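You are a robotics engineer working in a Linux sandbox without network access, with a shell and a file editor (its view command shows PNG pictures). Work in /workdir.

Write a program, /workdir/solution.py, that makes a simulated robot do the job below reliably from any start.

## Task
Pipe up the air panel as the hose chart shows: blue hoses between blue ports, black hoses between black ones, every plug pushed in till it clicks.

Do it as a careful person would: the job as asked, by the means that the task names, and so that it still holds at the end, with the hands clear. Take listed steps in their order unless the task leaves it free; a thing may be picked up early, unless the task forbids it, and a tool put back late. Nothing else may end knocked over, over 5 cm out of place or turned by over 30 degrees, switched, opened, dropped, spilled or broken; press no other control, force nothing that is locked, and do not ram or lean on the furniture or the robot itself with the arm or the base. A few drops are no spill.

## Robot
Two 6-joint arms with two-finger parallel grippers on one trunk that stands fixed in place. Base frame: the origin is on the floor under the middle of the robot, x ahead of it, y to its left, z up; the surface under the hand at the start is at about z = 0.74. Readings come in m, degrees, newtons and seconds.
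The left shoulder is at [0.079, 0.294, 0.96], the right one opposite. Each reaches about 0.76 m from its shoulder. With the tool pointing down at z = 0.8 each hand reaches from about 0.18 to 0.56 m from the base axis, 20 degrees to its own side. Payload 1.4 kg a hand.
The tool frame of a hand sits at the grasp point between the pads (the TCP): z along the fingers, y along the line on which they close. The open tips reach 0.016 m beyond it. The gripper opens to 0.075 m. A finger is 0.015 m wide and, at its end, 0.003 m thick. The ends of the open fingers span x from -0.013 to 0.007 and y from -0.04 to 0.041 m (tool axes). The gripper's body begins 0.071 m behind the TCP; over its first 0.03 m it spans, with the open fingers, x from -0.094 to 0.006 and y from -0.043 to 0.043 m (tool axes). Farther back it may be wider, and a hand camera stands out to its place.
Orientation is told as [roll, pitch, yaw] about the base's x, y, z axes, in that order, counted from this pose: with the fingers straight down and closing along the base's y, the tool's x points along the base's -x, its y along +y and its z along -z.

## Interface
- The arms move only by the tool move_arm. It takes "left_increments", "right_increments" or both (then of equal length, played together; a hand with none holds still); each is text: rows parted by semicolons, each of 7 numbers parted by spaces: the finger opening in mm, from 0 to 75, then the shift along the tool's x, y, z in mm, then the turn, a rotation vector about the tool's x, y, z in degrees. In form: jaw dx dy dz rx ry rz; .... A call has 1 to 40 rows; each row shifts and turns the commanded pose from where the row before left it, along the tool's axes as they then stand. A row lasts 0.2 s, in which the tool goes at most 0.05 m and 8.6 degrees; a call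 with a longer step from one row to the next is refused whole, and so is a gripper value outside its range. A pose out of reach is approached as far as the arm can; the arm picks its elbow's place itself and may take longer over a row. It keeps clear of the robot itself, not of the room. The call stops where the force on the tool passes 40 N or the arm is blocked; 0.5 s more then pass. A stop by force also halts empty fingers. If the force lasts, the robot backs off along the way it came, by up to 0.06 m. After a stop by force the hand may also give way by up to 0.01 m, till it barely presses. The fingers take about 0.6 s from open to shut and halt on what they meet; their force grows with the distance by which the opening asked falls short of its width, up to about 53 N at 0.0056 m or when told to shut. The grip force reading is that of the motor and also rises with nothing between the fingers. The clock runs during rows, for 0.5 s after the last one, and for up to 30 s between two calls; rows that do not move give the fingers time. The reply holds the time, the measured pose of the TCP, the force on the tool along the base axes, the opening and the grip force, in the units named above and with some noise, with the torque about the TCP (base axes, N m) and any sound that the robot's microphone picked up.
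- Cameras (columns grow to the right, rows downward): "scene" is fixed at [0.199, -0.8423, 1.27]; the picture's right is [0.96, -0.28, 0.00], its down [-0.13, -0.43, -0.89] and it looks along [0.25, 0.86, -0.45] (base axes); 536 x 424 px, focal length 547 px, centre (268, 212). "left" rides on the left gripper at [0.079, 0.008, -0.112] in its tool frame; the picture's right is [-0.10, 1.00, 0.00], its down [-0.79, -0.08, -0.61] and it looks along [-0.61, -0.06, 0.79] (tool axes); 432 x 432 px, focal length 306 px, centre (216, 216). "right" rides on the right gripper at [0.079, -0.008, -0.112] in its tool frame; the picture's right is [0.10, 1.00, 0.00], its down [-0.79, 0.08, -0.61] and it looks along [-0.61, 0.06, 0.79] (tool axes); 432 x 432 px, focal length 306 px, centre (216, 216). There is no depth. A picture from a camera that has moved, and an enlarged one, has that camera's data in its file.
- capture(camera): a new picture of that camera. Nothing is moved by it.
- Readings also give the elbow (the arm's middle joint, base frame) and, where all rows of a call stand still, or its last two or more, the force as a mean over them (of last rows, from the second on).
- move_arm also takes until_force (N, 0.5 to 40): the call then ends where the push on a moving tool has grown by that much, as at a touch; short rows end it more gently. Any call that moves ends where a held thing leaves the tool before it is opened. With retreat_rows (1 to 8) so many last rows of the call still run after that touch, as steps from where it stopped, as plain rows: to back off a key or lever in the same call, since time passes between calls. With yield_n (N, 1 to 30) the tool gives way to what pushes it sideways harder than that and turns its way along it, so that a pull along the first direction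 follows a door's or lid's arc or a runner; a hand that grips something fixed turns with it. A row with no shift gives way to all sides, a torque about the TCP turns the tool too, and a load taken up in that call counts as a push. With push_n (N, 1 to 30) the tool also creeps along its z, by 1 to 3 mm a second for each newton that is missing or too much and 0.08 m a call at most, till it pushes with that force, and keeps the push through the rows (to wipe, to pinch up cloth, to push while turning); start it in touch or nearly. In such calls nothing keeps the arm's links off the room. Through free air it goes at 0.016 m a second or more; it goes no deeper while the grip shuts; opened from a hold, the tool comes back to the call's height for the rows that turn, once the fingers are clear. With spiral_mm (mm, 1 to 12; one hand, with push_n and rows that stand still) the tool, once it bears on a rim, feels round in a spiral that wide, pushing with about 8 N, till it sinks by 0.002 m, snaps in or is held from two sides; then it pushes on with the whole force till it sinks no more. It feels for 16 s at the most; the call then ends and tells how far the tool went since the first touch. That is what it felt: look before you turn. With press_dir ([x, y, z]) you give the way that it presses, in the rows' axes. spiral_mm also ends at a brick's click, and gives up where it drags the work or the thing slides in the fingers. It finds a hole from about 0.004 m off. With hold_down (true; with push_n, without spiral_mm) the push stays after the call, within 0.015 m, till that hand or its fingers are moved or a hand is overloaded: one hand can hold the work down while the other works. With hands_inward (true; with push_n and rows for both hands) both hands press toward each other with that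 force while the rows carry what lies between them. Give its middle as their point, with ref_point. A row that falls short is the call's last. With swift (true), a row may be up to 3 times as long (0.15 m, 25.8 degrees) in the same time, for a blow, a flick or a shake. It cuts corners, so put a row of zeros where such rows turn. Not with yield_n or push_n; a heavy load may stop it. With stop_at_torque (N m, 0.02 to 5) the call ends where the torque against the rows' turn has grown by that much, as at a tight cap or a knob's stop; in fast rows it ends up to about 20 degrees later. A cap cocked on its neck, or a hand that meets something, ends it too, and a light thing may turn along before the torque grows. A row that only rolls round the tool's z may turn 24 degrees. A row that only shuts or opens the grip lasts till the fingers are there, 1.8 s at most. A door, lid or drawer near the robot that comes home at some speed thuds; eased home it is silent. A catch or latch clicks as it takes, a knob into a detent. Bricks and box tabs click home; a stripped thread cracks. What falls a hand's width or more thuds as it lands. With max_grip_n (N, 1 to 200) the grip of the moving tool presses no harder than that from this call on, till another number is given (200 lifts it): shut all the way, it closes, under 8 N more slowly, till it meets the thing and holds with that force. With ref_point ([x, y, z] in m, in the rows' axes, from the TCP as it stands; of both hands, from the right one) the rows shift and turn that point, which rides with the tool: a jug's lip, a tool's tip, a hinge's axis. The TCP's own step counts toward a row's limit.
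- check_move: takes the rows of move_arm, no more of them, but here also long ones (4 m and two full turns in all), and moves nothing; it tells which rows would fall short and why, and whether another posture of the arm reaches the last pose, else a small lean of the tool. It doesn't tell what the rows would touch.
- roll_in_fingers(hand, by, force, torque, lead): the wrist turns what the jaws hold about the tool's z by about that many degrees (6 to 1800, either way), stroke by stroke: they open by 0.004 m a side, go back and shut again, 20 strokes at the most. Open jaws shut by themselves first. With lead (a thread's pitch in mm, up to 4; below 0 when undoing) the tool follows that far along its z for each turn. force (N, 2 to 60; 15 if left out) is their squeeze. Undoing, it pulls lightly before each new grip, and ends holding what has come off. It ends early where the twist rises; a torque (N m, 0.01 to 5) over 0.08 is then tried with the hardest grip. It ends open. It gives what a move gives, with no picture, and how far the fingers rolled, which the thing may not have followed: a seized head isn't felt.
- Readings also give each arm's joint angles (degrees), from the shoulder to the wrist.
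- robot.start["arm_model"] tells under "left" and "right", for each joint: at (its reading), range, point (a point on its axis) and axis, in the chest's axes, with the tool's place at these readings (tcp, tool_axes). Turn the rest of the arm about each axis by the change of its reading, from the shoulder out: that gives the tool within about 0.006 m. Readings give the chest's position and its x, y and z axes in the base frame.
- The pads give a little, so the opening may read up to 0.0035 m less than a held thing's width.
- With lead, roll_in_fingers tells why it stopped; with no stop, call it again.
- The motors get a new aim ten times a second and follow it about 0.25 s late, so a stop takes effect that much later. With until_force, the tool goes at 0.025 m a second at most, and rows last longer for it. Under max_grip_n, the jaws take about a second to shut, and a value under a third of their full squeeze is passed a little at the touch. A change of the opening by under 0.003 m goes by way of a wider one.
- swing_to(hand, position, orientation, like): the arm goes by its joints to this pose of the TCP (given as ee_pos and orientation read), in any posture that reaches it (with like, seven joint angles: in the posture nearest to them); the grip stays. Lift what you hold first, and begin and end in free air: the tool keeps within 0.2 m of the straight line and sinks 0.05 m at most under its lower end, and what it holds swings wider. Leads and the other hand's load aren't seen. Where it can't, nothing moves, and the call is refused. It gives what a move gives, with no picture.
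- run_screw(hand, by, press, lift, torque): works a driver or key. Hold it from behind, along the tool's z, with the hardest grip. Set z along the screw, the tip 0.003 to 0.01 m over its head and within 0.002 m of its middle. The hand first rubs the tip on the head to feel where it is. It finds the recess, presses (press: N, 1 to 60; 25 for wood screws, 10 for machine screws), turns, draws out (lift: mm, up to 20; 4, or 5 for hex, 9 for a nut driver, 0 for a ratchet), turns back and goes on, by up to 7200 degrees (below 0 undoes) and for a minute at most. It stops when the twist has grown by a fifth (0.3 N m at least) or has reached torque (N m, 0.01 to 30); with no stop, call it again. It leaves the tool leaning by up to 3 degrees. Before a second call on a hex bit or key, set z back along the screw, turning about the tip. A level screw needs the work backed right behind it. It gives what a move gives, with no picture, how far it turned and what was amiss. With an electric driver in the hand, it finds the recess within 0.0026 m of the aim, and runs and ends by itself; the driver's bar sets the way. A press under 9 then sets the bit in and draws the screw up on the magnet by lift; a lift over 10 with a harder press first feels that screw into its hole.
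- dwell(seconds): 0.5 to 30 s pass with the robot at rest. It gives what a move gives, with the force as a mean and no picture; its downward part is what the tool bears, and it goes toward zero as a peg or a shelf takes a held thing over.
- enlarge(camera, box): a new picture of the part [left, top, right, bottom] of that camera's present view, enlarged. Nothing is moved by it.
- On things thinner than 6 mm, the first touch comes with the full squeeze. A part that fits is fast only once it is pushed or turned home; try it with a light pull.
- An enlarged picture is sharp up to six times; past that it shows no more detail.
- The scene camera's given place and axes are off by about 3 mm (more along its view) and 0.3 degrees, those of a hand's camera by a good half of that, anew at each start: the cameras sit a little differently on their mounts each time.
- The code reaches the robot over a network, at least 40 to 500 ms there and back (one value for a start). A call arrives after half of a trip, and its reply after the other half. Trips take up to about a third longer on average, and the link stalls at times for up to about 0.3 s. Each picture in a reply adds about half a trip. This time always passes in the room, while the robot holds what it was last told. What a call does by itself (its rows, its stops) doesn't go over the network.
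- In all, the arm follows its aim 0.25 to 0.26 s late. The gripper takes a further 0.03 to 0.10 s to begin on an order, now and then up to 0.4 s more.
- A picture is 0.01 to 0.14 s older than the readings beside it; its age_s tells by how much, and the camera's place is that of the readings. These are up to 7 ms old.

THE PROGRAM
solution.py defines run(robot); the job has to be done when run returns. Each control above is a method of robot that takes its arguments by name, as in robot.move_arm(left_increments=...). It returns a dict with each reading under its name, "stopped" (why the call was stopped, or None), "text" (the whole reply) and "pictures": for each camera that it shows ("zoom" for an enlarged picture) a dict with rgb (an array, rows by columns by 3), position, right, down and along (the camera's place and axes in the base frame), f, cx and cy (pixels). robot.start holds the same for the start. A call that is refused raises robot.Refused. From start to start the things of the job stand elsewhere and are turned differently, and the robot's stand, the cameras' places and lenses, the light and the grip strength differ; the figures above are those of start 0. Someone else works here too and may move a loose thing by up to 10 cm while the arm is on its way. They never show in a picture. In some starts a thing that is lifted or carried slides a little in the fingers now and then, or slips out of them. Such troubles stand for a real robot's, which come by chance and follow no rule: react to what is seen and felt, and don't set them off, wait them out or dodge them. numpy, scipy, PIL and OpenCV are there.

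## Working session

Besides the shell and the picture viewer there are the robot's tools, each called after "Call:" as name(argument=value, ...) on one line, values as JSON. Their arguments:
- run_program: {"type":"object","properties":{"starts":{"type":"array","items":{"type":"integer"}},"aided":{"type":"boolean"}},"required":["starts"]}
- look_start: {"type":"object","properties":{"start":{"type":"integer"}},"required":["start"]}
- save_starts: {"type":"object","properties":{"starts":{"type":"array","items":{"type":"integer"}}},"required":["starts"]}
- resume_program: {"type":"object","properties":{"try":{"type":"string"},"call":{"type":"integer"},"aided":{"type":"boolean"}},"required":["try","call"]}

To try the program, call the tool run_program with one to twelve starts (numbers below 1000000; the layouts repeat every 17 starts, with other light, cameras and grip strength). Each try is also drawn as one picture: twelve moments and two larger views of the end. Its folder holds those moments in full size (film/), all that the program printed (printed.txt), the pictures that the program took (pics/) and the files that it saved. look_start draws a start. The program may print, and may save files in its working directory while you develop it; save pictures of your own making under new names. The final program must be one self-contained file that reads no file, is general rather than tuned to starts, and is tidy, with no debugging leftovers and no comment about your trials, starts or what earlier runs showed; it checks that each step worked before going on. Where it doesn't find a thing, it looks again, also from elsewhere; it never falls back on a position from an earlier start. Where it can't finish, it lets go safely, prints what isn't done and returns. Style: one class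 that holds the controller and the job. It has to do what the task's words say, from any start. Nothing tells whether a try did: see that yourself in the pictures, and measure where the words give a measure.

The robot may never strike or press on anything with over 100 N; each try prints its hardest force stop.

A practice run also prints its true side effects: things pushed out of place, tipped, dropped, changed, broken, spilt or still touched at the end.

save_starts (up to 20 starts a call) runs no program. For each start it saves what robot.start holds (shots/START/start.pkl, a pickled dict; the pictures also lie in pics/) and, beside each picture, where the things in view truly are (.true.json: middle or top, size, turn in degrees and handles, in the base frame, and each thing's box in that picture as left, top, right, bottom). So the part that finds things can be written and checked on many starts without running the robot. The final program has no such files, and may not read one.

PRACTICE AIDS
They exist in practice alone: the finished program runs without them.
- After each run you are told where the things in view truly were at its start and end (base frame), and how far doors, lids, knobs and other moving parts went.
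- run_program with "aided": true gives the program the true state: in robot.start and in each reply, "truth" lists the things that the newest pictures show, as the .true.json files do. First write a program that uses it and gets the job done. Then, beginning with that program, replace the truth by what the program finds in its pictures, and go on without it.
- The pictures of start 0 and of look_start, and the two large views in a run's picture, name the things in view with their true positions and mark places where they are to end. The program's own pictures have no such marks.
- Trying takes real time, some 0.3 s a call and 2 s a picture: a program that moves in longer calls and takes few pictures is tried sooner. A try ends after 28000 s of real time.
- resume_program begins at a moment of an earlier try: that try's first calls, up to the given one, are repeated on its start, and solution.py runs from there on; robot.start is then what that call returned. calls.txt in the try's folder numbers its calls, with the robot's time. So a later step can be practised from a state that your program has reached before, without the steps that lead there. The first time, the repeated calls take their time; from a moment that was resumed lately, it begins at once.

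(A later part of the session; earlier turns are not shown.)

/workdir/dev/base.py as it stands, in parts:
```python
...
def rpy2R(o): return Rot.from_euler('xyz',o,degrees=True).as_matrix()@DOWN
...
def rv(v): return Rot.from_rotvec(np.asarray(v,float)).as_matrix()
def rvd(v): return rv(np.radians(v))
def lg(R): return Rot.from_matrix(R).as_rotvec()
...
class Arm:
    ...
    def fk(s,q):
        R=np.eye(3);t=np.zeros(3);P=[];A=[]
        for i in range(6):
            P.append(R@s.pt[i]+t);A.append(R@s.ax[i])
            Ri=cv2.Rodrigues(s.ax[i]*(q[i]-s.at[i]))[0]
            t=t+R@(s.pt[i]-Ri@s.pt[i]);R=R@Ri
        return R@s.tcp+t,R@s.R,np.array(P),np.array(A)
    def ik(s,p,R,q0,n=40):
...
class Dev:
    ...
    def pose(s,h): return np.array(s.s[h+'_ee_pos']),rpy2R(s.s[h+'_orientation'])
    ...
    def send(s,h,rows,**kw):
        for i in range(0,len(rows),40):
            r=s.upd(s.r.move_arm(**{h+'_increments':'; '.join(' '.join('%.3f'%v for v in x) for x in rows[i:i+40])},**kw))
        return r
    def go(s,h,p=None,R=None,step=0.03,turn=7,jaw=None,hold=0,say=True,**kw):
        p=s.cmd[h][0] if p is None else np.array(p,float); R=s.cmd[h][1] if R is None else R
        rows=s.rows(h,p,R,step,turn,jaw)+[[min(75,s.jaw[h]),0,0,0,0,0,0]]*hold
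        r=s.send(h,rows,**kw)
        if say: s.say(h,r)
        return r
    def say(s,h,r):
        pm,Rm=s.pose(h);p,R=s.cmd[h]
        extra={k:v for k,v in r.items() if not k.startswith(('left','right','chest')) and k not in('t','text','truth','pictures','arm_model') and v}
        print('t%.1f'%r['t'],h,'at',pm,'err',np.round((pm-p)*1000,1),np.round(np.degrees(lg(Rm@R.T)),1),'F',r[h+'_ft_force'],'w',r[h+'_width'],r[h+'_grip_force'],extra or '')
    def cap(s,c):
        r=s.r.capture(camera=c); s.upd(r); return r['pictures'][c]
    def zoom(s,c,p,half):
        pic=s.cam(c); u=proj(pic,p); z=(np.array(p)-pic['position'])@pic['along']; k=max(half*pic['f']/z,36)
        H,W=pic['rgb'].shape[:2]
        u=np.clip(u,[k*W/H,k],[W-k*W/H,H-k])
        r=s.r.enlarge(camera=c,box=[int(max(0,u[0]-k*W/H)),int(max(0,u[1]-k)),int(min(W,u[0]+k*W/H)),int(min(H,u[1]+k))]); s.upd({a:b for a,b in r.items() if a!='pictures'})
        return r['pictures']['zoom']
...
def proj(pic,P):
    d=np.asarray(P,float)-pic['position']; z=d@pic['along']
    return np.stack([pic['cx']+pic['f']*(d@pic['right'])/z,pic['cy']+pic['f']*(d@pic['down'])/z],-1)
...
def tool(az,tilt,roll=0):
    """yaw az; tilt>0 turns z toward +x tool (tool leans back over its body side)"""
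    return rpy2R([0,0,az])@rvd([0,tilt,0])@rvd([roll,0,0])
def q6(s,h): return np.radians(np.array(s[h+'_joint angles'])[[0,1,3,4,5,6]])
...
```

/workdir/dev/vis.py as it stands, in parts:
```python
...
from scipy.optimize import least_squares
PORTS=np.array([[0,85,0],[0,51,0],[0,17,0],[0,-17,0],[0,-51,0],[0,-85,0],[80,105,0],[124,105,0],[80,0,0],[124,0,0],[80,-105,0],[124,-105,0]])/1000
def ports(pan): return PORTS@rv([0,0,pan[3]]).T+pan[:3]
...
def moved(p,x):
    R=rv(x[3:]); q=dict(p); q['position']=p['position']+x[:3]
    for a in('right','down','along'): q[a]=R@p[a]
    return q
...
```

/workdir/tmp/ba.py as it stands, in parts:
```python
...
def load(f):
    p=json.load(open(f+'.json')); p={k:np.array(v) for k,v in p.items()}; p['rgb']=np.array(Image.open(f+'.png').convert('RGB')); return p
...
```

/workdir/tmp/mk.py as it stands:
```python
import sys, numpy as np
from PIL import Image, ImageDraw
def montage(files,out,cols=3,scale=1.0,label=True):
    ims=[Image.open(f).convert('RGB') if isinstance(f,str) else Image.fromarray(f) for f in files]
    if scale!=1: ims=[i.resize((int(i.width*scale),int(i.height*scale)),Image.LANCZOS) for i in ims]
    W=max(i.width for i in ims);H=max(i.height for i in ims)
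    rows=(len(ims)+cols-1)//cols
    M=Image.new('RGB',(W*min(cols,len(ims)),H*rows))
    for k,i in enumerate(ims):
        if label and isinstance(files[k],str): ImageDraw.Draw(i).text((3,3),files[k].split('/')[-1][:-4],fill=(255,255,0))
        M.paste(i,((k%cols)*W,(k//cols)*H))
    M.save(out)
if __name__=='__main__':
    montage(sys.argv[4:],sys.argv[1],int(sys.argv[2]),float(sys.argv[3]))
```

```bash
cd /workdir; sed -i 's/124,105/125,105/; s/\[124,0,0\]/[125,0,0]/; s/124,-105/125,-105/' dev/vis.py; cat > tmp/cal2.py <<'E'
import sys,os; sys.path.insert(0,'dev')
from vis import *
D=pickle.load(open('tmp/cal.pkl','rb'))
def grav(a,q):
    p,R,P,A=a.fk(q)
    ms=[((P[1]+P[2])/2,1.2,1),((P[2]+P[3])/2,1.0,2),(P[3],0.4,2),(P[4],0.4,3),(P[5]+R[:,2]*0.03,0.9,5)]
    return np.array([sum(A[i]@np.cross(c-P[i],[0,0,-9.81*m]) for c,m,k in ms if k>=i) for i in range(6)])
for s in D:
    pan,am,V=D[s]; A={h:Arm(am[h],np.array([0,0,0.96])) for h in am}
    V=[v for v in V if len(v[3])>=6]
    for mode in ('off','off+sag','off+sag+lash','off+sag+base'):
        def campose(v,x):
            h,p,st,ob=v
            if h=='scene': return moved(p,x[4:10])
            y=x[10:40] if h=='left' else x[40:70]; a=A[h]; q=q6(st,h); g=grav(a,q)
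            dq=y[:6]+('sag' in mode)*y[12:18]*g+('lash' in mode)*y[18:24]*np.tanh(g/0.1)
            p0,R0=a.fk(q)[:2]; p1,R1=a.fk(q+dq)[:2]; dR=R1@R0.T@rv(R0@y[9:12])
            pos=p1+R1@(R0.T@(p['position']-p0)+y[6:9])
            if 'base' in mode: dR=rv(y[27:30])@dR; pos=a.pt[0]+rv(y[27:30])@(pos-a.pt[0])+y[24:27]
            return moved(p,np.r_[pos-p['position'],lg(dR)])
        pr=np.r_[[1,1,1,1],[.003]*3,[.005]*3,np.tile(np.r_[[.05]*6,[.002]*3,[.003]*3,[.03]*6,[.02]*6,[.005]*3,[.01]*3],2)]
        def res(x):
            P=ports(pan+x[:4]); return np.r_[np.concatenate([(proj(campose(v,x),P[list(v[3])])-np.array(list(v[3].values()))).ravel() for v in V]),x/pr]
        S=least_squares(res,np.zeros(70),x_scale=0.01,max_nfev=8); x=S.x
        P=ports(pan+x[:4]); E=[]
        for v in V:
            if v[0]=='scene': continue
            c=campose(v,x); U=np.array(list(v[3].values()))
            e=least_squares(lambda z:(proj(moved(c,z),P[list(v[3])])-U).ravel(),np.zeros(6),x_scale=0.01).x; E.append(e)
        E=np.array(E)
        print(s,mode,'px',S.fun[:-70].std().round(2),'mm',(E[:,:3].std(0)*1000).round(1),'deg',np.degrees(E[:,3:].std(0)).round(2),'pan',pan+x[:4])
        for y in (x[10:40],x[40:70]): print('     off',np.degrees(y[:6]).round(1),'cam',(y[6:9]*1000).round(1),np.degrees(y[9:12]).round(1),'sag',np.degrees(y[12:18]).round(2) if 'sag' in mode else '','lash',np.degrees(y[18:24]).round(2) if 'lash' in mode else '',(y[24:27]*1000).round(1) if 'base' in mode else '',np.degrees(y[27:]).round(1) if 'base' in mode else '')
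E
time python3 tmp/cal2.py
```

```text
0 off px 1.04 mm [0.9 1.3 0.9] deg [0.24 0.2  0.18] pan [0.4467 0.0344 0.7949 0.0102]
     off [-0.5  0.6  0.3  1.3  1.2  1.1] cam [-0.8 -0.8 -0.4] [-0.2  0.2  0. ] sag  lash   
     off [ 1.4 -0.1  0.8 -0.8  2.3  1.3] cam [-2.4 -1.5 -1.2] [-0.1  0.3  0. ] sag  lash   
0 off+sag px 0.96 mm [1.1 1.2 0.7] deg [0.21 0.19 0.18] pan [0.4455 0.0362 0.7904 0.0147]
     off [-0.7 -0.2 -0.9  1.3  1.   1.2] cam [ 0.1 -0.9  3.1] [-0.3  0.1  0. ] sag [-0.    0.02  0.36 -0.51  1.78 -0.  ] lash   
     off [ 1.6 -0.1  5.1 -1.9  2.3  1.3] cam [-2.3 -1.7 -0.6] [-0.1  0.3  0. ] sag [ 0.    0.   -0.61  0.87  0.09 -0.  ] lash   
0 off+sag+lash px 0.89 mm [1.2 1.3 0.8] deg [0.23 0.19 0.2 ] pan [0.4437 0.0375 0.7924 0.0126]
     off [-0.7 -0.4 -0.1  1.4  1.1  1. ] cam [ 0.7 -0.8  1.7] [-0.2 -0.   0. ] sag [ 0.    0.03  0.24 -0.64 -1.32 -0.  ] lash [-0.   -0.06 -0.01  0.19  0.55 -0.  ]  
     off [ 1.8 -0.4  3.3 -1.4  2.3  1.6] cam [-2.2 -1.7 -1.4] [-0.1  0.2  0. ] sag [-0.    0.03 -0.43  0.81 -1.69  0.  ] lash [-0.   -0.06  0.53 -0.27  0.34  0.  ]  
0 off+sag+base px 0.91 mm [1.  1.1 0.8] deg [0.19 0.18 0.15] pan [0.4447 0.0287 0.7945 0.0041]
     off [ 0.6 -0.7 -0.9  1.8  0.8  2.1] cam [0.1 0.3 1.1] [-0.2  0.1 -0. ] sag [-0.    0.07  0.39 -0.77  1.91 -0.  ] lash  [ 6.7 -0.2 -3.2] [ 0.2 -1.1 -0. ]
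     off [ 0.8 -0.6  5.8 -2.2  2.2  1.2] cam [-2.2 -1.8  0.5] [-0.2  0.3  0. ] sag [-0.    0.01 -0.69  1.03  0.05  0.  ] lash  [-6.3 -2.   5.8] [-0.5  0.2  0. ]
11 off px 0.72 mm [1.2 1.3 1.2] deg [0.27 0.3  0.18] pan [ 0.4002 -0.0205  0.7981 -0.0074]
     off [-0.1  0.3  0.2 -0.4 -0.4 -2.1] cam [-1.9  1.2 -4.4] [-0.1  0.2 -0. ] sag  lash   
     off [-0.5  0.5 -0.4  0.8  0.   1.4] cam [ 1.5 -1.6 -2. ] [ 0.2 -0.1  0. ] sag  lash   
11 off+sag px 0.64 mm [1.1 1.3 1. ] deg [0.24 0.26 0.17] pan [ 0.4019 -0.0195  0.7926 -0.0048]
     off [-0.5  1.2  3.7 -0.7 -0.5 -2.3] cam [-0.6  0.9 -1.5] [-0.1  0.1 -0. ] sag [ 0.   -0.08 -0.51 -0.54  0.46  0.  ] lash   
     off [-0.4  2.3  1.3  0.4  0.1  1.3] cam [ 2.  -1.9  0.2] [ 0.1 -0.1  0. ] sag [ 0.   -0.11 -0.33  0.16  0.29  0.  ] lash   
11 off+sag+lash px 0.61 mm [1.1 1.4 1. ] deg [0.28 0.25 0.17] pan [ 0.4017 -0.0201  0.7922 -0.0045]
     off [-0.5  1.2  3.  -0.6 -0.5 -2.3] cam [-0.5  0.7 -1.8] [-0.1  0.  -0. ] sag [ 0.   -0.09 -0.47 -0.66  1.32  0.  ] lash [-0.    0.2   0.48 -0.1  -0.21  0.  ]  
     off [-0.5  1.6  1.2  0.4  0.   1.2] cam [ 2.  -2.   1.4] [ 0.1 -0.2  0. ] sag [ 0.   -0.08 -0.33  0.36 -2.73  0.  ] lash [-0.    0.25  0.19  0.01  0.5   0.  ]  
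11 off+sag+base px 0.62 mm [0.9 0.8 0.7] deg [0.1  0.19 0.15] pan [ 0.4006 -0.0167  0.7934  0.0008]
     off [-0.6  1.2  4.2 -0.8 -0.5 -2. ] cam [-0.5  1.  -1.2] [-0.   0.1 -0. ] sag [-0.   -0.08 -0.56 -0.74  0.44  0.  ] lash  [-2.4  1.8  1.9] [ 0.4 -0.3  0. ]
     off [0.5 2.  0.7 0.5 0.  2. ] cam [ 2.2 -2.5  0.4] [ 0.1 -0.1  0. ] sag [ 0.   -0.09 -0.24  0.18  0.28  0.  ] lash  [ 3.  -2.9  1.5] [-0.4  0.   0. ]
7 off px 0.57 mm [0.8 1.  1. ] deg [0.21 0.15 0.1 ] pan [ 0.4069 -0.0799  0.7908 -0.0116]
     off [ 1.8  1.2  0.3 -4.2  0.3  2. ] cam [-2.3 -0.3 -0.3] [ 0.1 -0.2 -0. ] sag  lash   
     off [-2.2  0.1  1.1 -1.3 -1.3 -2.2] cam [-0.8  1.4  1. ] [ 0.3 -0.1 -0. ] sag  lash   
7 off+sag px 0.54 mm [0.7 1.  0.9] deg [0.21 0.1  0.11] pan [ 0.4043 -0.0764  0.7938 -0.0062]
     off [ 1.8 -1.4  0.8 -3.4  0.4  2.3] cam [-2.5 -1.6 -0.2] [ 0.1 -0.1  0. ] sag [-0.    0.1   0.21 -1.59 -0.46  0.  ] lash   
     off [-1.6 -0.   3.2 -1.1 -1.3 -1.9] cam [-0.8  0.9  0.2] [ 0.2 -0.1 -0. ] sag [-0.   -0.01 -0.4   0.35 -0.13 -0.  ] lash   
7 off+sag+lash px 0.53 mm [0.7 0.9 0.8] deg [0.19 0.11 0.11] pan [ 0.4041 -0.0765  0.7937 -0.006 ]
     off [ 1.9 -1.2  0.8 -3.   0.3  2.3] cam [-2.5 -1.6 -0.2] [ 0.1 -0.1  0. ] sag [-0.    0.1   0.2  -1.57 -0.47  0.  ] lash [ 0.   -0.19  0.13 -0.47 -0.17  0.  ]  
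     off [-1.5 -0.2  3.  -1.  -1.3 -1.9] cam [-0.8  0.8  0.7] [ 0.2 -0.1 -0. ] sag [-0.    0.   -0.45  0.49 -0.75 -0.  ] lash [-0.   -0.03  0.48 -0.08  0.14 -0.  ]  
7 off+sag+base px 0.51 mm [0.4 0.6 0.4] deg [0.09 0.06 0.11] pan [ 0.4041 -0.0735  0.7953 -0.0047]
     off [ 1.1 -1.   0.5 -3.6 -0.   1.9] cam [-2.  -1.3 -0.2] [ 0.1 -0.1  0. ] sag [ 0.    0.1   0.13 -0.91 -0.15  0.  ] lash  [-4.7  1.7  0.2] [ 0.2 -0.3 -0. ]
     off [-0.7  0.1  2.4 -1.  -1.4 -1.1] cam [-0.6 -0.   0.1] [ 0.1 -0.1 -0. ] sag [ 0.   -0.   -0.27  0.24 -0.05 -0.  ] lash  [ 2.1 -2.1  0.7] [-0.4 -0.4 -0. ]
real	2m47.508s
user	2m5.508s
sys	0m0.727s
```

```bash
cd /workdir; cat > dev/cal.py <<'E'
from vis import *
def rod(v): return cv2.Rodrigues(np.asarray(v,float))[0]
class Cal:
    # x: panel 4, scene 6, per arm 18: joints 6, cam 3+3, base 3+3
    def __init__(s,am,pan):
        s.A={h:Arm(am[h],np.array([0,0,0.96])) for h in am}; s.pan=np.array(pan,float); s.x=np.zeros(46); s.V=[]
        s.sl={'left':slice(10,28),'right':slice(28,46)}
        s.pr=np.r_[[.05,.05,.001,.05],[.003]*3,[.005]*3,np.tile(np.r_[[.04]*6,[.0015]*3,[.003]*3,[.003]*3,[.005]*3],2)]
    def true(s,h,q,x=None):
        y=(s.x if x is None else x)[s.sl[h]]; a=s.A[h]; p,R,P,A=a.fk(q+y[:6]); B=rod(y[15:18]); o=a.pt[0]
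        return o+y[12:15]+B@(p-o),B@R,P,A
    def tcp(s,h,st):
        q=q6(st,h); p0,R0=s.A[h].fk(q)[:2]; p1,R1=s.true(h,q)[:2]
        return p1+(np.array(st[h+'_ee_pos'])-p0),R1@R0.T@rpy2R(st[h+'_orientation'])
    def cam(s,h,p,st,jac=False):
        if h=='scene':
            c=moved(p,s.x[4:10]); J=np.zeros((6,46)); J[:,4:10]=np.eye(6); return (c,J) if jac else c
        y=s.x[s.sl[h]]; q=q6(st,h); p0,R0=s.A[h].fk(q)[:2]; p1,R1,P,A=s.true(h,q)
        pos=p1+R1@(R0.T@(p['position']-p0)+y[6:9]); c=moved(p,np.r_[pos-p['position'],lg(R1@rod(y[9:12])@R0.T)])
        if not jac: return c
        J=np.zeros((6,46)); K=J[:,s.sl[h]]; K[:3,:6]=np.cross(A,pos-P).T; K[3:,:6]=A.T; K[:3,6:9]=R1; K[3:,9:12]=R1; K[:3,12:15]=np.eye(3); K[3:,15:18]=np.eye(3); K[:3,15:18]=np.cross(np.eye(3),pos-P[0]).T
        return c,J
    def ports(s): return ports(s.pan+s.x[:4])
    def solve(s):
        for it in range(6):
            H=np.diag(1/s.pr**2); g=-s.x/s.pr**2; P=s.ports(); es=[]
            for h,p,st,ob in s.V:
                c,J=s.cam(h,p,st,True); ix=list(ob); X=P[ix]; u=proj(c,X); e=(np.array(list(ob.values()))-u).ravel()
                D=np.stack([(proj(c,X+1e-5*k)-u)/1e-5 for k in np.eye(3)],-1)
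                T=np.concatenate([-D,np.cross(D,(X-c['position'])[:,None])],-1).reshape(-1,6)
                G=T@J; G[:,:3]=D.reshape(-1,3); G[:,3]=np.einsum('nij,nj->ni',D,np.cross([0,0,1],X-(s.pan+s.x[:4])[:3])).ravel()
                S=np.eye(len(e))*(0.2*max(1,p['f']/1000))**2+(T*np.r_[[.0005]*3,[.002]*3]**2)@T.T*(h!='scene')
                W=np.linalg.inv(S); H+=G.T@W@G; g+=G.T@W@e; es.append(e)
            s.x+=np.linalg.solve(H,g)
        return np.concatenate(es).std()
    def command(s,h,p,R,q0):
        y=s.x[s.sl[h]]; a=s.A[h]; B=rod(y[15:18]); o=a.pt[0]
        b=Arm.__new__(Arm); b.__dict__.update(a.__dict__); b.rng=a.rng+y[:6,None]
        q,e=b.ik(o+B.T@(p-o-y[12:15]),B.T@R,q0+y[:6]); return q-y[:6],e
class Dev2(Dev):
    def setup(s,start):
        pan,am,V=pickle.load(open('/workdir/tmp/cal.pkl','rb'))[start]; pan=np.array(pan); pan[2]=0.794
        s.c=Cal(am,pan); s.c.V=[v for v in V if len(v[3])>=5]; s.c.solve()
    def to(s,h,p,R,jaw=None,joint=False,step=0.03,hold=0,**kw):
        a=s.c.A[h]; q0=q6(s.s,h); q,e=s.c.command(h,np.array(p,float),R,q0)
        if e>1e-3: print('IK short',e,np.degrees(q).round())
        rows=[]
        for t in (np.linspace(0,1,7)[1:] if joint else [1]): rows+=s.rows(h,*a.fk(q0+(q-q0)*t)[:2],jaw=jaw,step=step)
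        r=s.send(h,rows+[[min(75,s.jaw[h]),0,0,0,0,0,0]]*hold,**kw); s.say(h,r); return r
    def plugs(s): return [(t['centre'],t['yaw'],t['tilt']) for t in s.s.get('truth',[]) if 'plug' in t['name']]
E
python3 - <<'E'
import sys; sys.path.insert(0,'/workdir/dev')
from cal import *
for st in (0,11,7):
    pan,am,V=pickle.load(open('/workdir/tmp/cal.pkl','rb'))[st]; pan[2]=0.794
    c=Cal(am,pan); c.V=[v for v in V if len(v[3])>=5]; t=time.time(); print(c.solve(),c.pan+c.x[:4],time.time()-t); print(np.degrees(c.x[10:16]),np.degrees(c.x[28:34]),c.x[4:10]*1000)
E
cat > solution.py <<'E'
import sys,os; sys.path.insert(0,'/workdir/dev')
from cal import *
sys.stdout=open('log.txt','w',buffering=1)
def run(robot):
    d=Dev2(robot); d.setup(0); h='right'
    d.go('left',[0.26,0.42,0.98],tool(0,0))
    c=np.array([0.5,-0.231,0.7465]); ax=rvd([0,0,-4])@[0,1,0]; g=c-ax*0.004
    R=tool(-94,38); off=np.array([0.000,0,0.011])
    p=g-R@off
    d.to(h,p+[0,0,0.08],R,jaw=26,joint=True,hold=1)
    d.cap(h)
    d.to(h,p+[0,0,0.015],R,hold=1); d.cap(h); d.zoom('scene',g,0.06)
    d.to(h,p+[0,0,-0.006],R,step=0.004,until_force=6); print(d.c.tcp(h,d.s)[0],p); d.cap(h); d.zoom('scene',g,0.06)
    d.go(h); print(d.c.tcp(h,d.s)[0],p)
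    d.go(h,jaw=0,hold=2); print(d.plugs())
    d.to(h,p+[0,0,0.08],R); d.zoom(h,d.pose(h)[0]+d.pose(h)[1]@[0.01,0,0.015],0.03); d.cap('scene'); print(d.plugs())
    P=d.c.ports()[11]
    R2=tool(20,-52); p2=P+[0,0,0.026+0.02]-R2@off
    d.to(h,p2+[0,-0.03,0.04],R2,joint=True); d.cap('scene'); print(d.plugs())
    d.to(h,p2,R2,hold=1); d.cap(h); d.zoom(h,P+[0,0,0.015],0.03); d.zoom('scene',P+[0,0,0.02],0.05); d.cap('scene'); print(d.plugs(),P,d.c.tcp(h,d.s))
E
```

```text
1.0829400897163184 [0.4463 0.0286 0.7947 0.0017] 0.16121768951416016
[0.2719 0.148  0.5636 1.26   1.1622 1.6169] [ 0.8252 -0.1921  0.2086 -0.1648  2.3757  1.3021] [ 0.301   2.6008 -2.6623 -3.0988 -3.2302  3.1702]
0.8280704374461758 [ 0.3995 -0.0173  0.7947  0.001 ] 0.12466883659362793
[-0.2255 -0.0766  0.4563 -0.401  -0.2265 -1.5932] [ 0.2698  0.4872 -0.6896  1.0179 -0.0208  1.7004] [-0.8729  0.1004 -2.2648  3.858   0.786  -1.0323]
0.8137897834961692 [ 0.4086 -0.0755  0.7945 -0.0097] 0.07732248306274414
[ 0.8224  0.7436 -1.1669 -3.0064  0.0109  1.405 ] [-1.0929  0.0151  0.489  -0.9292 -1.2752 -1.1613] [ 1.0861  0.4124 -1.7703  0.2384 -1.4006 -9.4827]
```

Call:
run_program(starts=[0], aided=true)

```text
start 0: the program ran to its end; ended at 23 s after 21 calls; force stops 0; side effects: black hose b is still touched; black hose is still touched; picture: runs/007_start0/film.png
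truly, at the start (base frame, m): blue air hose middle [0.416, 0.358, 0.744]; blue hose plug middle [0.385, 0.253, 0.746], turned -6.0 degrees; blue hose plug middle [0.423, 0.247, 0.746], turned -3.0 degrees; black air hose middle [0.295, -0.293, 0.742]; black hose plug middle [0.316, -0.184, 0.746], turned -22.0 degrees; black hose plug middle [0.353, -0.199, 0.746], turned -22.0 degrees; blue air hose middle [0.448, 0.381, 0.744]; blue hose plug middle [0.467, 0.271, 0.747], turned 9.0 degrees; blue hose plug middle [0.505, 0.285, 0.746], turned 22.0 degrees; black air hose middle [0.466, -0.337, 0.743]; black hose plug middle [0.46, -0.226, 0.746], turned -6.0 degrees; black hose plug middle [0.5, -0.231, 0.746], turned -4.0 degrees; blue air hose middle [0.669, 0.364, 0.743]; blue hose plug middle [0.592, 0.285, 0.746], turned 142.0 degrees; blue hose plug middle [0.625, 0.263, 0.746], turned 144.0 degrees; black air hose middle [0.634, -0.32, 0.743]
truly, at the end (base frame, m): blue air hose middle [0.416, 0.358, 0.744]; blue hose plug middle [0.385, 0.253, 0.746], turned -6.0 degrees; blue hose plug middle [0.423, 0.247, 0.746], turned -3.0 degrees; black air hose middle [0.295, -0.293, 0.742]; black hose plug middle [0.316, -0.184, 0.746], turned -22.0 degrees; black hose plug middle [0.353, -0.199, 0.746], turned -22.0 degrees; blue air hose middle [0.448, 0.381, 0.744]; blue hose plug middle [0.467, 0.271, 0.747], turned 9.0 degrees; blue hose plug middle [0.505, 0.285, 0.746], turned 22.0 degrees; black air hose middle [0.597, -0.139, 0.816]; black hose plug middle [0.475, -0.201, 0.748], turned 108.0 degrees; black hose plug middle [0.571, -0.072, 0.844], turned 11.0 degrees; blue air hose middle [0.669, 0.364, 0.743]; blue hose plug middle [0.592, 0.285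, 0.746], turned 142.0 degrees; blue hose plug middle [0.625, 0.263, 0.746], turned 144.0 degrees; black air hose middle [0.634, -0.32, 0.743]
```

```bash
cd /workdir; cut -c1-260 runs/007_start0/log.txt; python3 tmp/mk.py tmp/a.png 4 0.9 $(ls runs/007_start0/pics/*.png | grep -v 000_)
```

```text
t2.3 left at [0.2589 0.4174 0.9793] err [-1.1 -2.6 -0.7] [0.1 0.3 1.3] F [-4.4, -2.7, -2.0] w 0.0752 0.1 
t6.7 right at [ 0.5019 -0.2437  0.8428] err [-2.  -1.5 -0. ] [-0.9  0.2  0.5] F [-7.1, 1.7, 2.0] w 0.0256 0.1 
t8.4 right at [ 0.5031 -0.2425  0.779 ] err [-0.8 -0.6  1.3] [-0.5 -0.   0.3] F [-1.5, -0.7, 2.0] w 0.0256 0.0 
t11.0 right at [ 0.5024 -0.2426  0.7627] err [-1.5 -0.7  6. ] [0.2 0.2 0. ] F [5.6, -3.7, 1.9] w 0.0252 0.1 {'stopped': "stopped in row 6 (right hand): the force on the tool changed by as much as was asked; the commanded pose now lies on the row's line, as far
[ 0.4977 -0.2425  0.7551] [ 0.4992 -0.2417  0.7552]
t12.3 right at [ 0.5026 -0.2419  0.7626] err [-1.3 -0.   5.9] [0.2 0.2 0.1] F [-5.0, 1.2, 1.4] w 0.0257 0.0 
[ 0.4979 -0.2418  0.755 ] [ 0.4992 -0.2417  0.7552]
t13.8 right at [ 0.5035 -0.2418  0.7631] err [-0.4  0.1  6.4] [0.2 0.  0.2] F [-5.3, 2.3, 2.7] w 0.0115 53.1 
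[([0.385, 0.253, 0.746], -6.0, 90), ([0.423, 0.247, 0.746], -3.0, 90), ([0.316, -0.184, 0.746], -22.0, 90), ([0.353, -0.199, 0.746], -22.0, 90), ([0.467, 0.271, 0.747], 9.0, 90), ([0.505, 0.285, 0.746], 22.0, 90), ([0.46, -0.226, 0.747], -7.0, 90), ([0.504, -0
t15.0 right at [ 0.5063 -0.2429  0.8448] err [ 2.4 -0.7  2. ] [ 0.  -0.6  0.1] F [0.6, 0.7, -2.7] w 0.0115 53.5 
[([0.385, 0.253, 0.746], -6.0, 90), ([0.423, 0.247, 0.746], -3.0, 90), ([0.316, -0.184, 0.746], -22.0, 90), ([0.353, -0.199, 0.746], -22.0, 90), ([0.467, 0.271, 0.747], 9.0, 90), ([0.505, 0.285, 0.746], 22.0, 90), ([0.457, -0.225, 0.747], -4.0, 90), ([0.503, -
t20.9 right at [ 0.563  -0.1067  0.8888] err [-4.6  2.5 -0.9] [0.6 1.5 0.1] F [4.9, 1.6, -2.6] w 0.0115 52.9 
[([0.385, 0.253, 0.746], -6.0, 90), ([0.423, 0.247, 0.746], -3.0, 90), ([0.316, -0.184, 0.746], -22.0, 90), ([0.353, -0.199, 0.746], -22.0, 90), ([0.467, 0.271, 0.747], 9.0, 90), ([0.505, 0.285, 0.746], 22.0, 90), ([0.469, -0.205, 0.75], 89.0, 70), ([0.571, -0
t22.4 right at [ 0.5632 -0.0777  0.8525] err [-4.7  1.4  3. ] [-0.4  0.9  0.7] F [-7.0, -3.0, 1.6] w 0.0116 53.2 
[([0.385, 0.253, 0.746], -6.0, 90), ([0.423, 0.247, 0.746], -3.0, 90), ([0.316, -0.184, 0.746], -22.0, 90), ([0.353, -0.199, 0.746], -22.0, 90), ([0.467, 0.271, 0.747], 9.0, 90), ([0.505, 0.285, 0.746], 22.0, 90), ([0.475, -0.201, 0.748], 108.0, 85), ([0.571, 
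       [-0.2224,  0.9356,  0.2742],
       [-0.7779, -0.0008, -0.6284]]))
```

View /workdir/tmp/a.png

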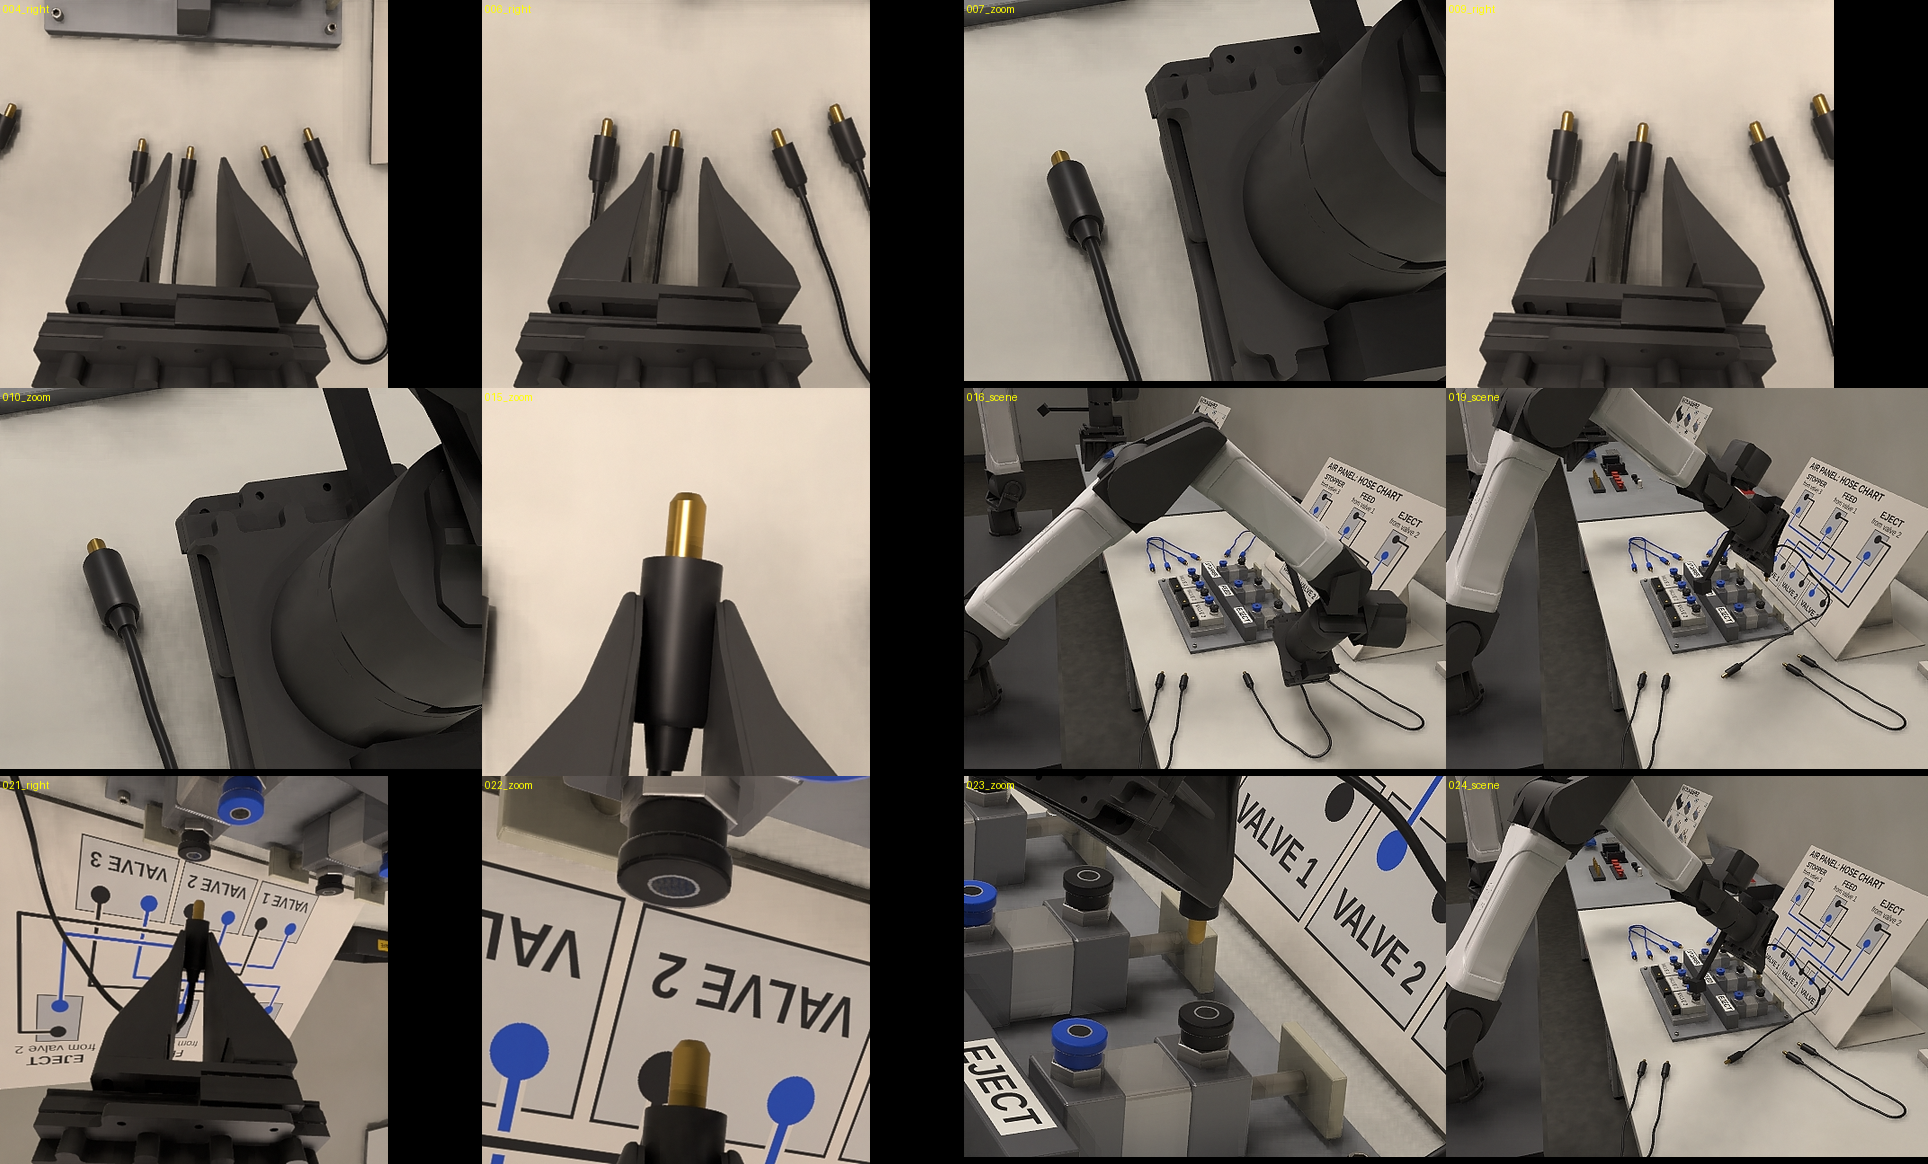

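```bash
cd /workdir; grep -o "'stopped.*" runs/007_start0/log.txt; tail -3 runs/007_start0/log.txt | cut -c250-; tail -3 runs/007_start0/calls.txt
cat > solution.py <<'E'
import sys,os; sys.path.insert(0,'/workdir/dev')
from cal import *
sys.stdout=open('log.txt','w',buffering=1)
def run(robot):
    d=Dev2(robot); d.setup(0); h='right'; d.jaw[h]=0
    SCENE['p']=pickle.load(open('/workdir/shots/0/start.pkl','rb'))['pictures']['scene']
    P=d.c.ports()[11]
    def pl(): return [p for p in d.plugs() if -0.3<p[0][1]<0 and p[0][0]>0.4]
    d.go(h,d.cmd[h][0]+[0.002,-0.005,-0.012],hold=1)
    d.zoom(h,P+[0,0,0.015],0.03); d.zoom('scene',P+[0,0,0.02],0.03); print(pl(),P)
    for i in range(9):
        d.go(h,d.cmd[h][0]+[0,0,-0.004],step=0.002,hold=1); print(pl())
        if i in(3,8): d.zoom(h,P+[0,0,0.015],0.03); d.zoom('scene',P+[0,0,0.02],0.03)
    d.go(h,d.cmd[h][0]+[0,0,0.008])
    d.go(h,jaw=24,hold=2)
    d.go(h,d.cmd[h][0]-d.cmd[h][1][:,2]*0.05); d.cap(h)
    d.go(h,d.cmd[h][0]+[-0.12,-0.1,0.1]); d.cap(h); d.zoom('scene',P+[0,-0.05,0.02],0.18); print(pl())
E
```

```text
'stopped': "stopped in row 6 (right hand): the force on the tool changed by as much as was asked; the commanded pose now lies on the row's line, as far along as the tool got", 'stopped in row 6 (right hand)': "the force on the tool changed by as much as was asked; the commanded pose now lies on the row's line, as far along as the tool got"}
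, ([0.571, -0.072, 0.844], 11.0, 2), ([0.592, 0.285, 0.746], 142.0, 90), ([0.625, 0.263, 0.746], 144.0, 90)] [ 0.5714 -0.0762  0.7947] (array([ 0.5586, -0.0778,  0.8504]), array([[-0.5877, -0.353 ,  0.728 ],


19 22.8 s enlarge
20 23.0 s enlarge
21 23.2 s capture
```

Call:
resume_program(try="007_start0", call=21, aided=true)

```text
start 0: the program ran to its end; ended at 46 s after 23 calls; force stops 0; side effects: none; picture: runs/008_start0/film.png
truly, at the start (base frame, m): blue air hose middle [0.416, 0.358, 0.744]; blue hose plug middle [0.385, 0.253, 0.746], turned -6.0 degrees; blue hose plug middle [0.423, 0.247, 0.746], turned -3.0 degrees; black air hose middle [0.295, -0.293, 0.742]; black hose plug middle [0.316, -0.184, 0.746], turned -22.0 degrees; black hose plug middle [0.353, -0.199, 0.746], turned -22.0 degrees; blue air hose middle [0.448, 0.381, 0.744]; blue hose plug middle [0.467, 0.271, 0.747], turned 9.0 degrees; blue hose plug middle [0.505, 0.285, 0.746], turned 22.0 degrees; black air hose middle [0.466, -0.337, 0.743]; black hose plug middle [0.46, -0.226, 0.746], turned -6.0 degrees; black hose plug middle [0.5, -0.231, 0.746], turned -4.0 degrees; blue air hose middle [0.669, 0.364, 0.743]; blue hose plug middle [0.592, 0.285, 0.746], turned 142.0 degrees; blue hose plug middle [0.625, 0.263, 0.746], turned 144.0 degrees; black air hose middle [0.634, -0.32, 0.743]
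truly, at the end (base frame, m): blue air hose middle [0.416, 0.358, 0.744]; blue hose plug middle [0.385, 0.253, 0.746], turned -6.0 degrees; blue hose plug middle [0.423, 0.247, 0.746], turned -3.0 degrees; black air hose middle [0.295, -0.293, 0.742]; black hose plug middle [0.316, -0.184, 0.746], turned -22.0 degrees; black hose plug middle [0.353, -0.199, 0.746], turned -22.0 degrees; blue air hose middle [0.448, 0.381, 0.744]; blue hose plug middle [0.467, 0.271, 0.747], turned 9.0 degrees; blue hose plug middle [0.505, 0.285, 0.746], turned 22.0 degrees; black air hose middle [0.601, -0.143, 0.789]; black hose plug middle [0.476, -0.202, 0.747], turned 110.0 degrees; black hose plug middle [0.575, -0.075, 0.807], turned 10.0 degrees; blue air hose middle [0.669, 0.364, 0.743]; blue hose plug middle [0.592, 0.285, 0.746], turned 142.0 degrees; blue hose plug middle [0.625, 0.263, 0.746], turned 144.0 degrees; black air hose middle [0.634, -0.32, 0.743]
```

```bash
cd /workdir; cut -c1-220 runs/008_start0/log.txt; python3 tmp/mk.py tmp/a.png 3 0.9 $(ls runs/008_start0/pics/*.png | tail -9)
```

```text
t24.4 right at [ 0.567  -0.0826  0.8419] err [1.3 0.  0.9] [ 0.1 -0.2 -0.6] F [-0.3, 0.6, 3.2] w 0.0117 53.5 
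[([0.475, -0.201, 0.747], 110.0, 90), ([0.575, -0.076, 0.833], 10.0, 2)] [ 0.5714 -0.0762  0.7947]
t26.3 right at [ 0.567  -0.0832  0.8385] err [ 1.3 -0.6  1.5] [ 0.1 -0.2 -0.7] F [-1.6, -0.9, 2.1] w 0.0117 53.5 
[([0.475, -0.201, 0.747], 110.0, 90), ([0.575, -0.077, 0.83], 10.0, 2)]
t27.7 right at [ 0.5678 -0.084   0.8355] err [ 2.1 -1.4  2.5] [ 0.1 -0.3 -0.8] F [-1.0, 0.3, 2.4] w 0.0117 52.8 
[([0.475, -0.201, 0.747], 110.0, 90), ([0.575, -0.077, 0.827], 10.0, 2)]
t29.2 right at [ 0.5676 -0.0837  0.8315] err [ 1.9 -1.1  2.5] [ 0.1 -0.3 -0.7] F [0.3, 0.2, 2.7] w 0.0117 53.4 
[([0.475, -0.201, 0.747], 110.0, 90), ([0.576, -0.077, 0.823], 10.0, 2)]
t30.6 right at [ 0.5672 -0.0832  0.8273] err [ 1.5 -0.6  2.3] [ 0.1 -0.3 -0.7] F [1.4, -0.3, 2.9] w 0.0117 52.8 
[([0.475, -0.201, 0.747], 110.0, 90), ([0.575, -0.078, 0.819], 10.0, 2)]
t32.5 right at [ 0.5688 -0.0832  0.8254] err [ 3.1 -0.6  4.4] [ 0.3 -0.6 -0.7] F [-1.9, 0.2, 4.0] w 0.0117 52.9 
[([0.475, -0.201, 0.747], 110.0, 90), ([0.577, -0.076, 0.818], 10.0, 1)]
t34.0 right at [ 0.5684 -0.0824  0.8226] err [2.7 0.2 5.6] [ 0.5 -0.4 -0.5] F [-3.9, 0.3, 5.0] w 0.0117 52.5 
[([0.475, -0.201, 0.747], 110.0, 90), ([0.576, -0.075, 0.815], 10.0, 2)]
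t35.4 right at [ 0.5686 -0.0823  0.8203] err [2.9 0.3 7.3] [ 0.5 -0.4 -0.5] F [-5.4, -1.6, 9.3] w 0.0117 53.2 
[([0.475, -0.201, 0.747], 110.0, 90), ([0.576, -0.075, 0.813], 10.0, 2)]
t36.9 right at [ 0.5683 -0.082   0.8178] err [2.6 0.6 8.8] [ 0.5 -0.5 -0.5] F [-6.6, -1.7, 13.3] w 0.0117 53.2 
[([0.475, -0.201, 0.747], 110.0, 90), ([0.576, -0.075, 0.811], 10.0, 2)]
t38.3 right at [ 0.5683 -0.082   0.8138] err [2.6 0.6 8.8] [ 0.5 -0.4 -0.5] F [-12.2, -5.0, 13.7] w 0.0117 52.8 {'heard': 'snap'}
[([0.475, -0.201, 0.747], 110.0, 90), ([0.576, -0.075, 0.807], 10.0, 2)]
t39.6 right at [ 0.5687 -0.0816  0.8159] err [3.  1.  2.9] [ 0.5 -0.4 -0.5] F [-6.0, -1.2, 3.0] w 0.0117 52.8 
t41.9 right at [ 0.5681 -0.081   0.816 ] err [2.4 1.6 3. ] [ 0.6 -0.4 -0.3] F [0.2, -0.4, -0.5] w 0.0236 0.0 
t43.1 right at [ 0.534  -0.0961  0.8445] err [4.2 1.7 0.2] [ 0.5 -0.5 -0.4] F [6.2, 2.5, -3.3] w 0.0236 0.0 
t45.4 right at [ 0.417  -0.1969  0.9489] err [7.2 0.9 4.6] [ 0.7 -2.1 -1.9] F [3.9, 2.2, 1.3] w 0.0236 0.1 
[([0.476, -0.202, 0.747], 110.0, 90), ([0.575, -0.075, 0.807], 10.0, 2)]
```

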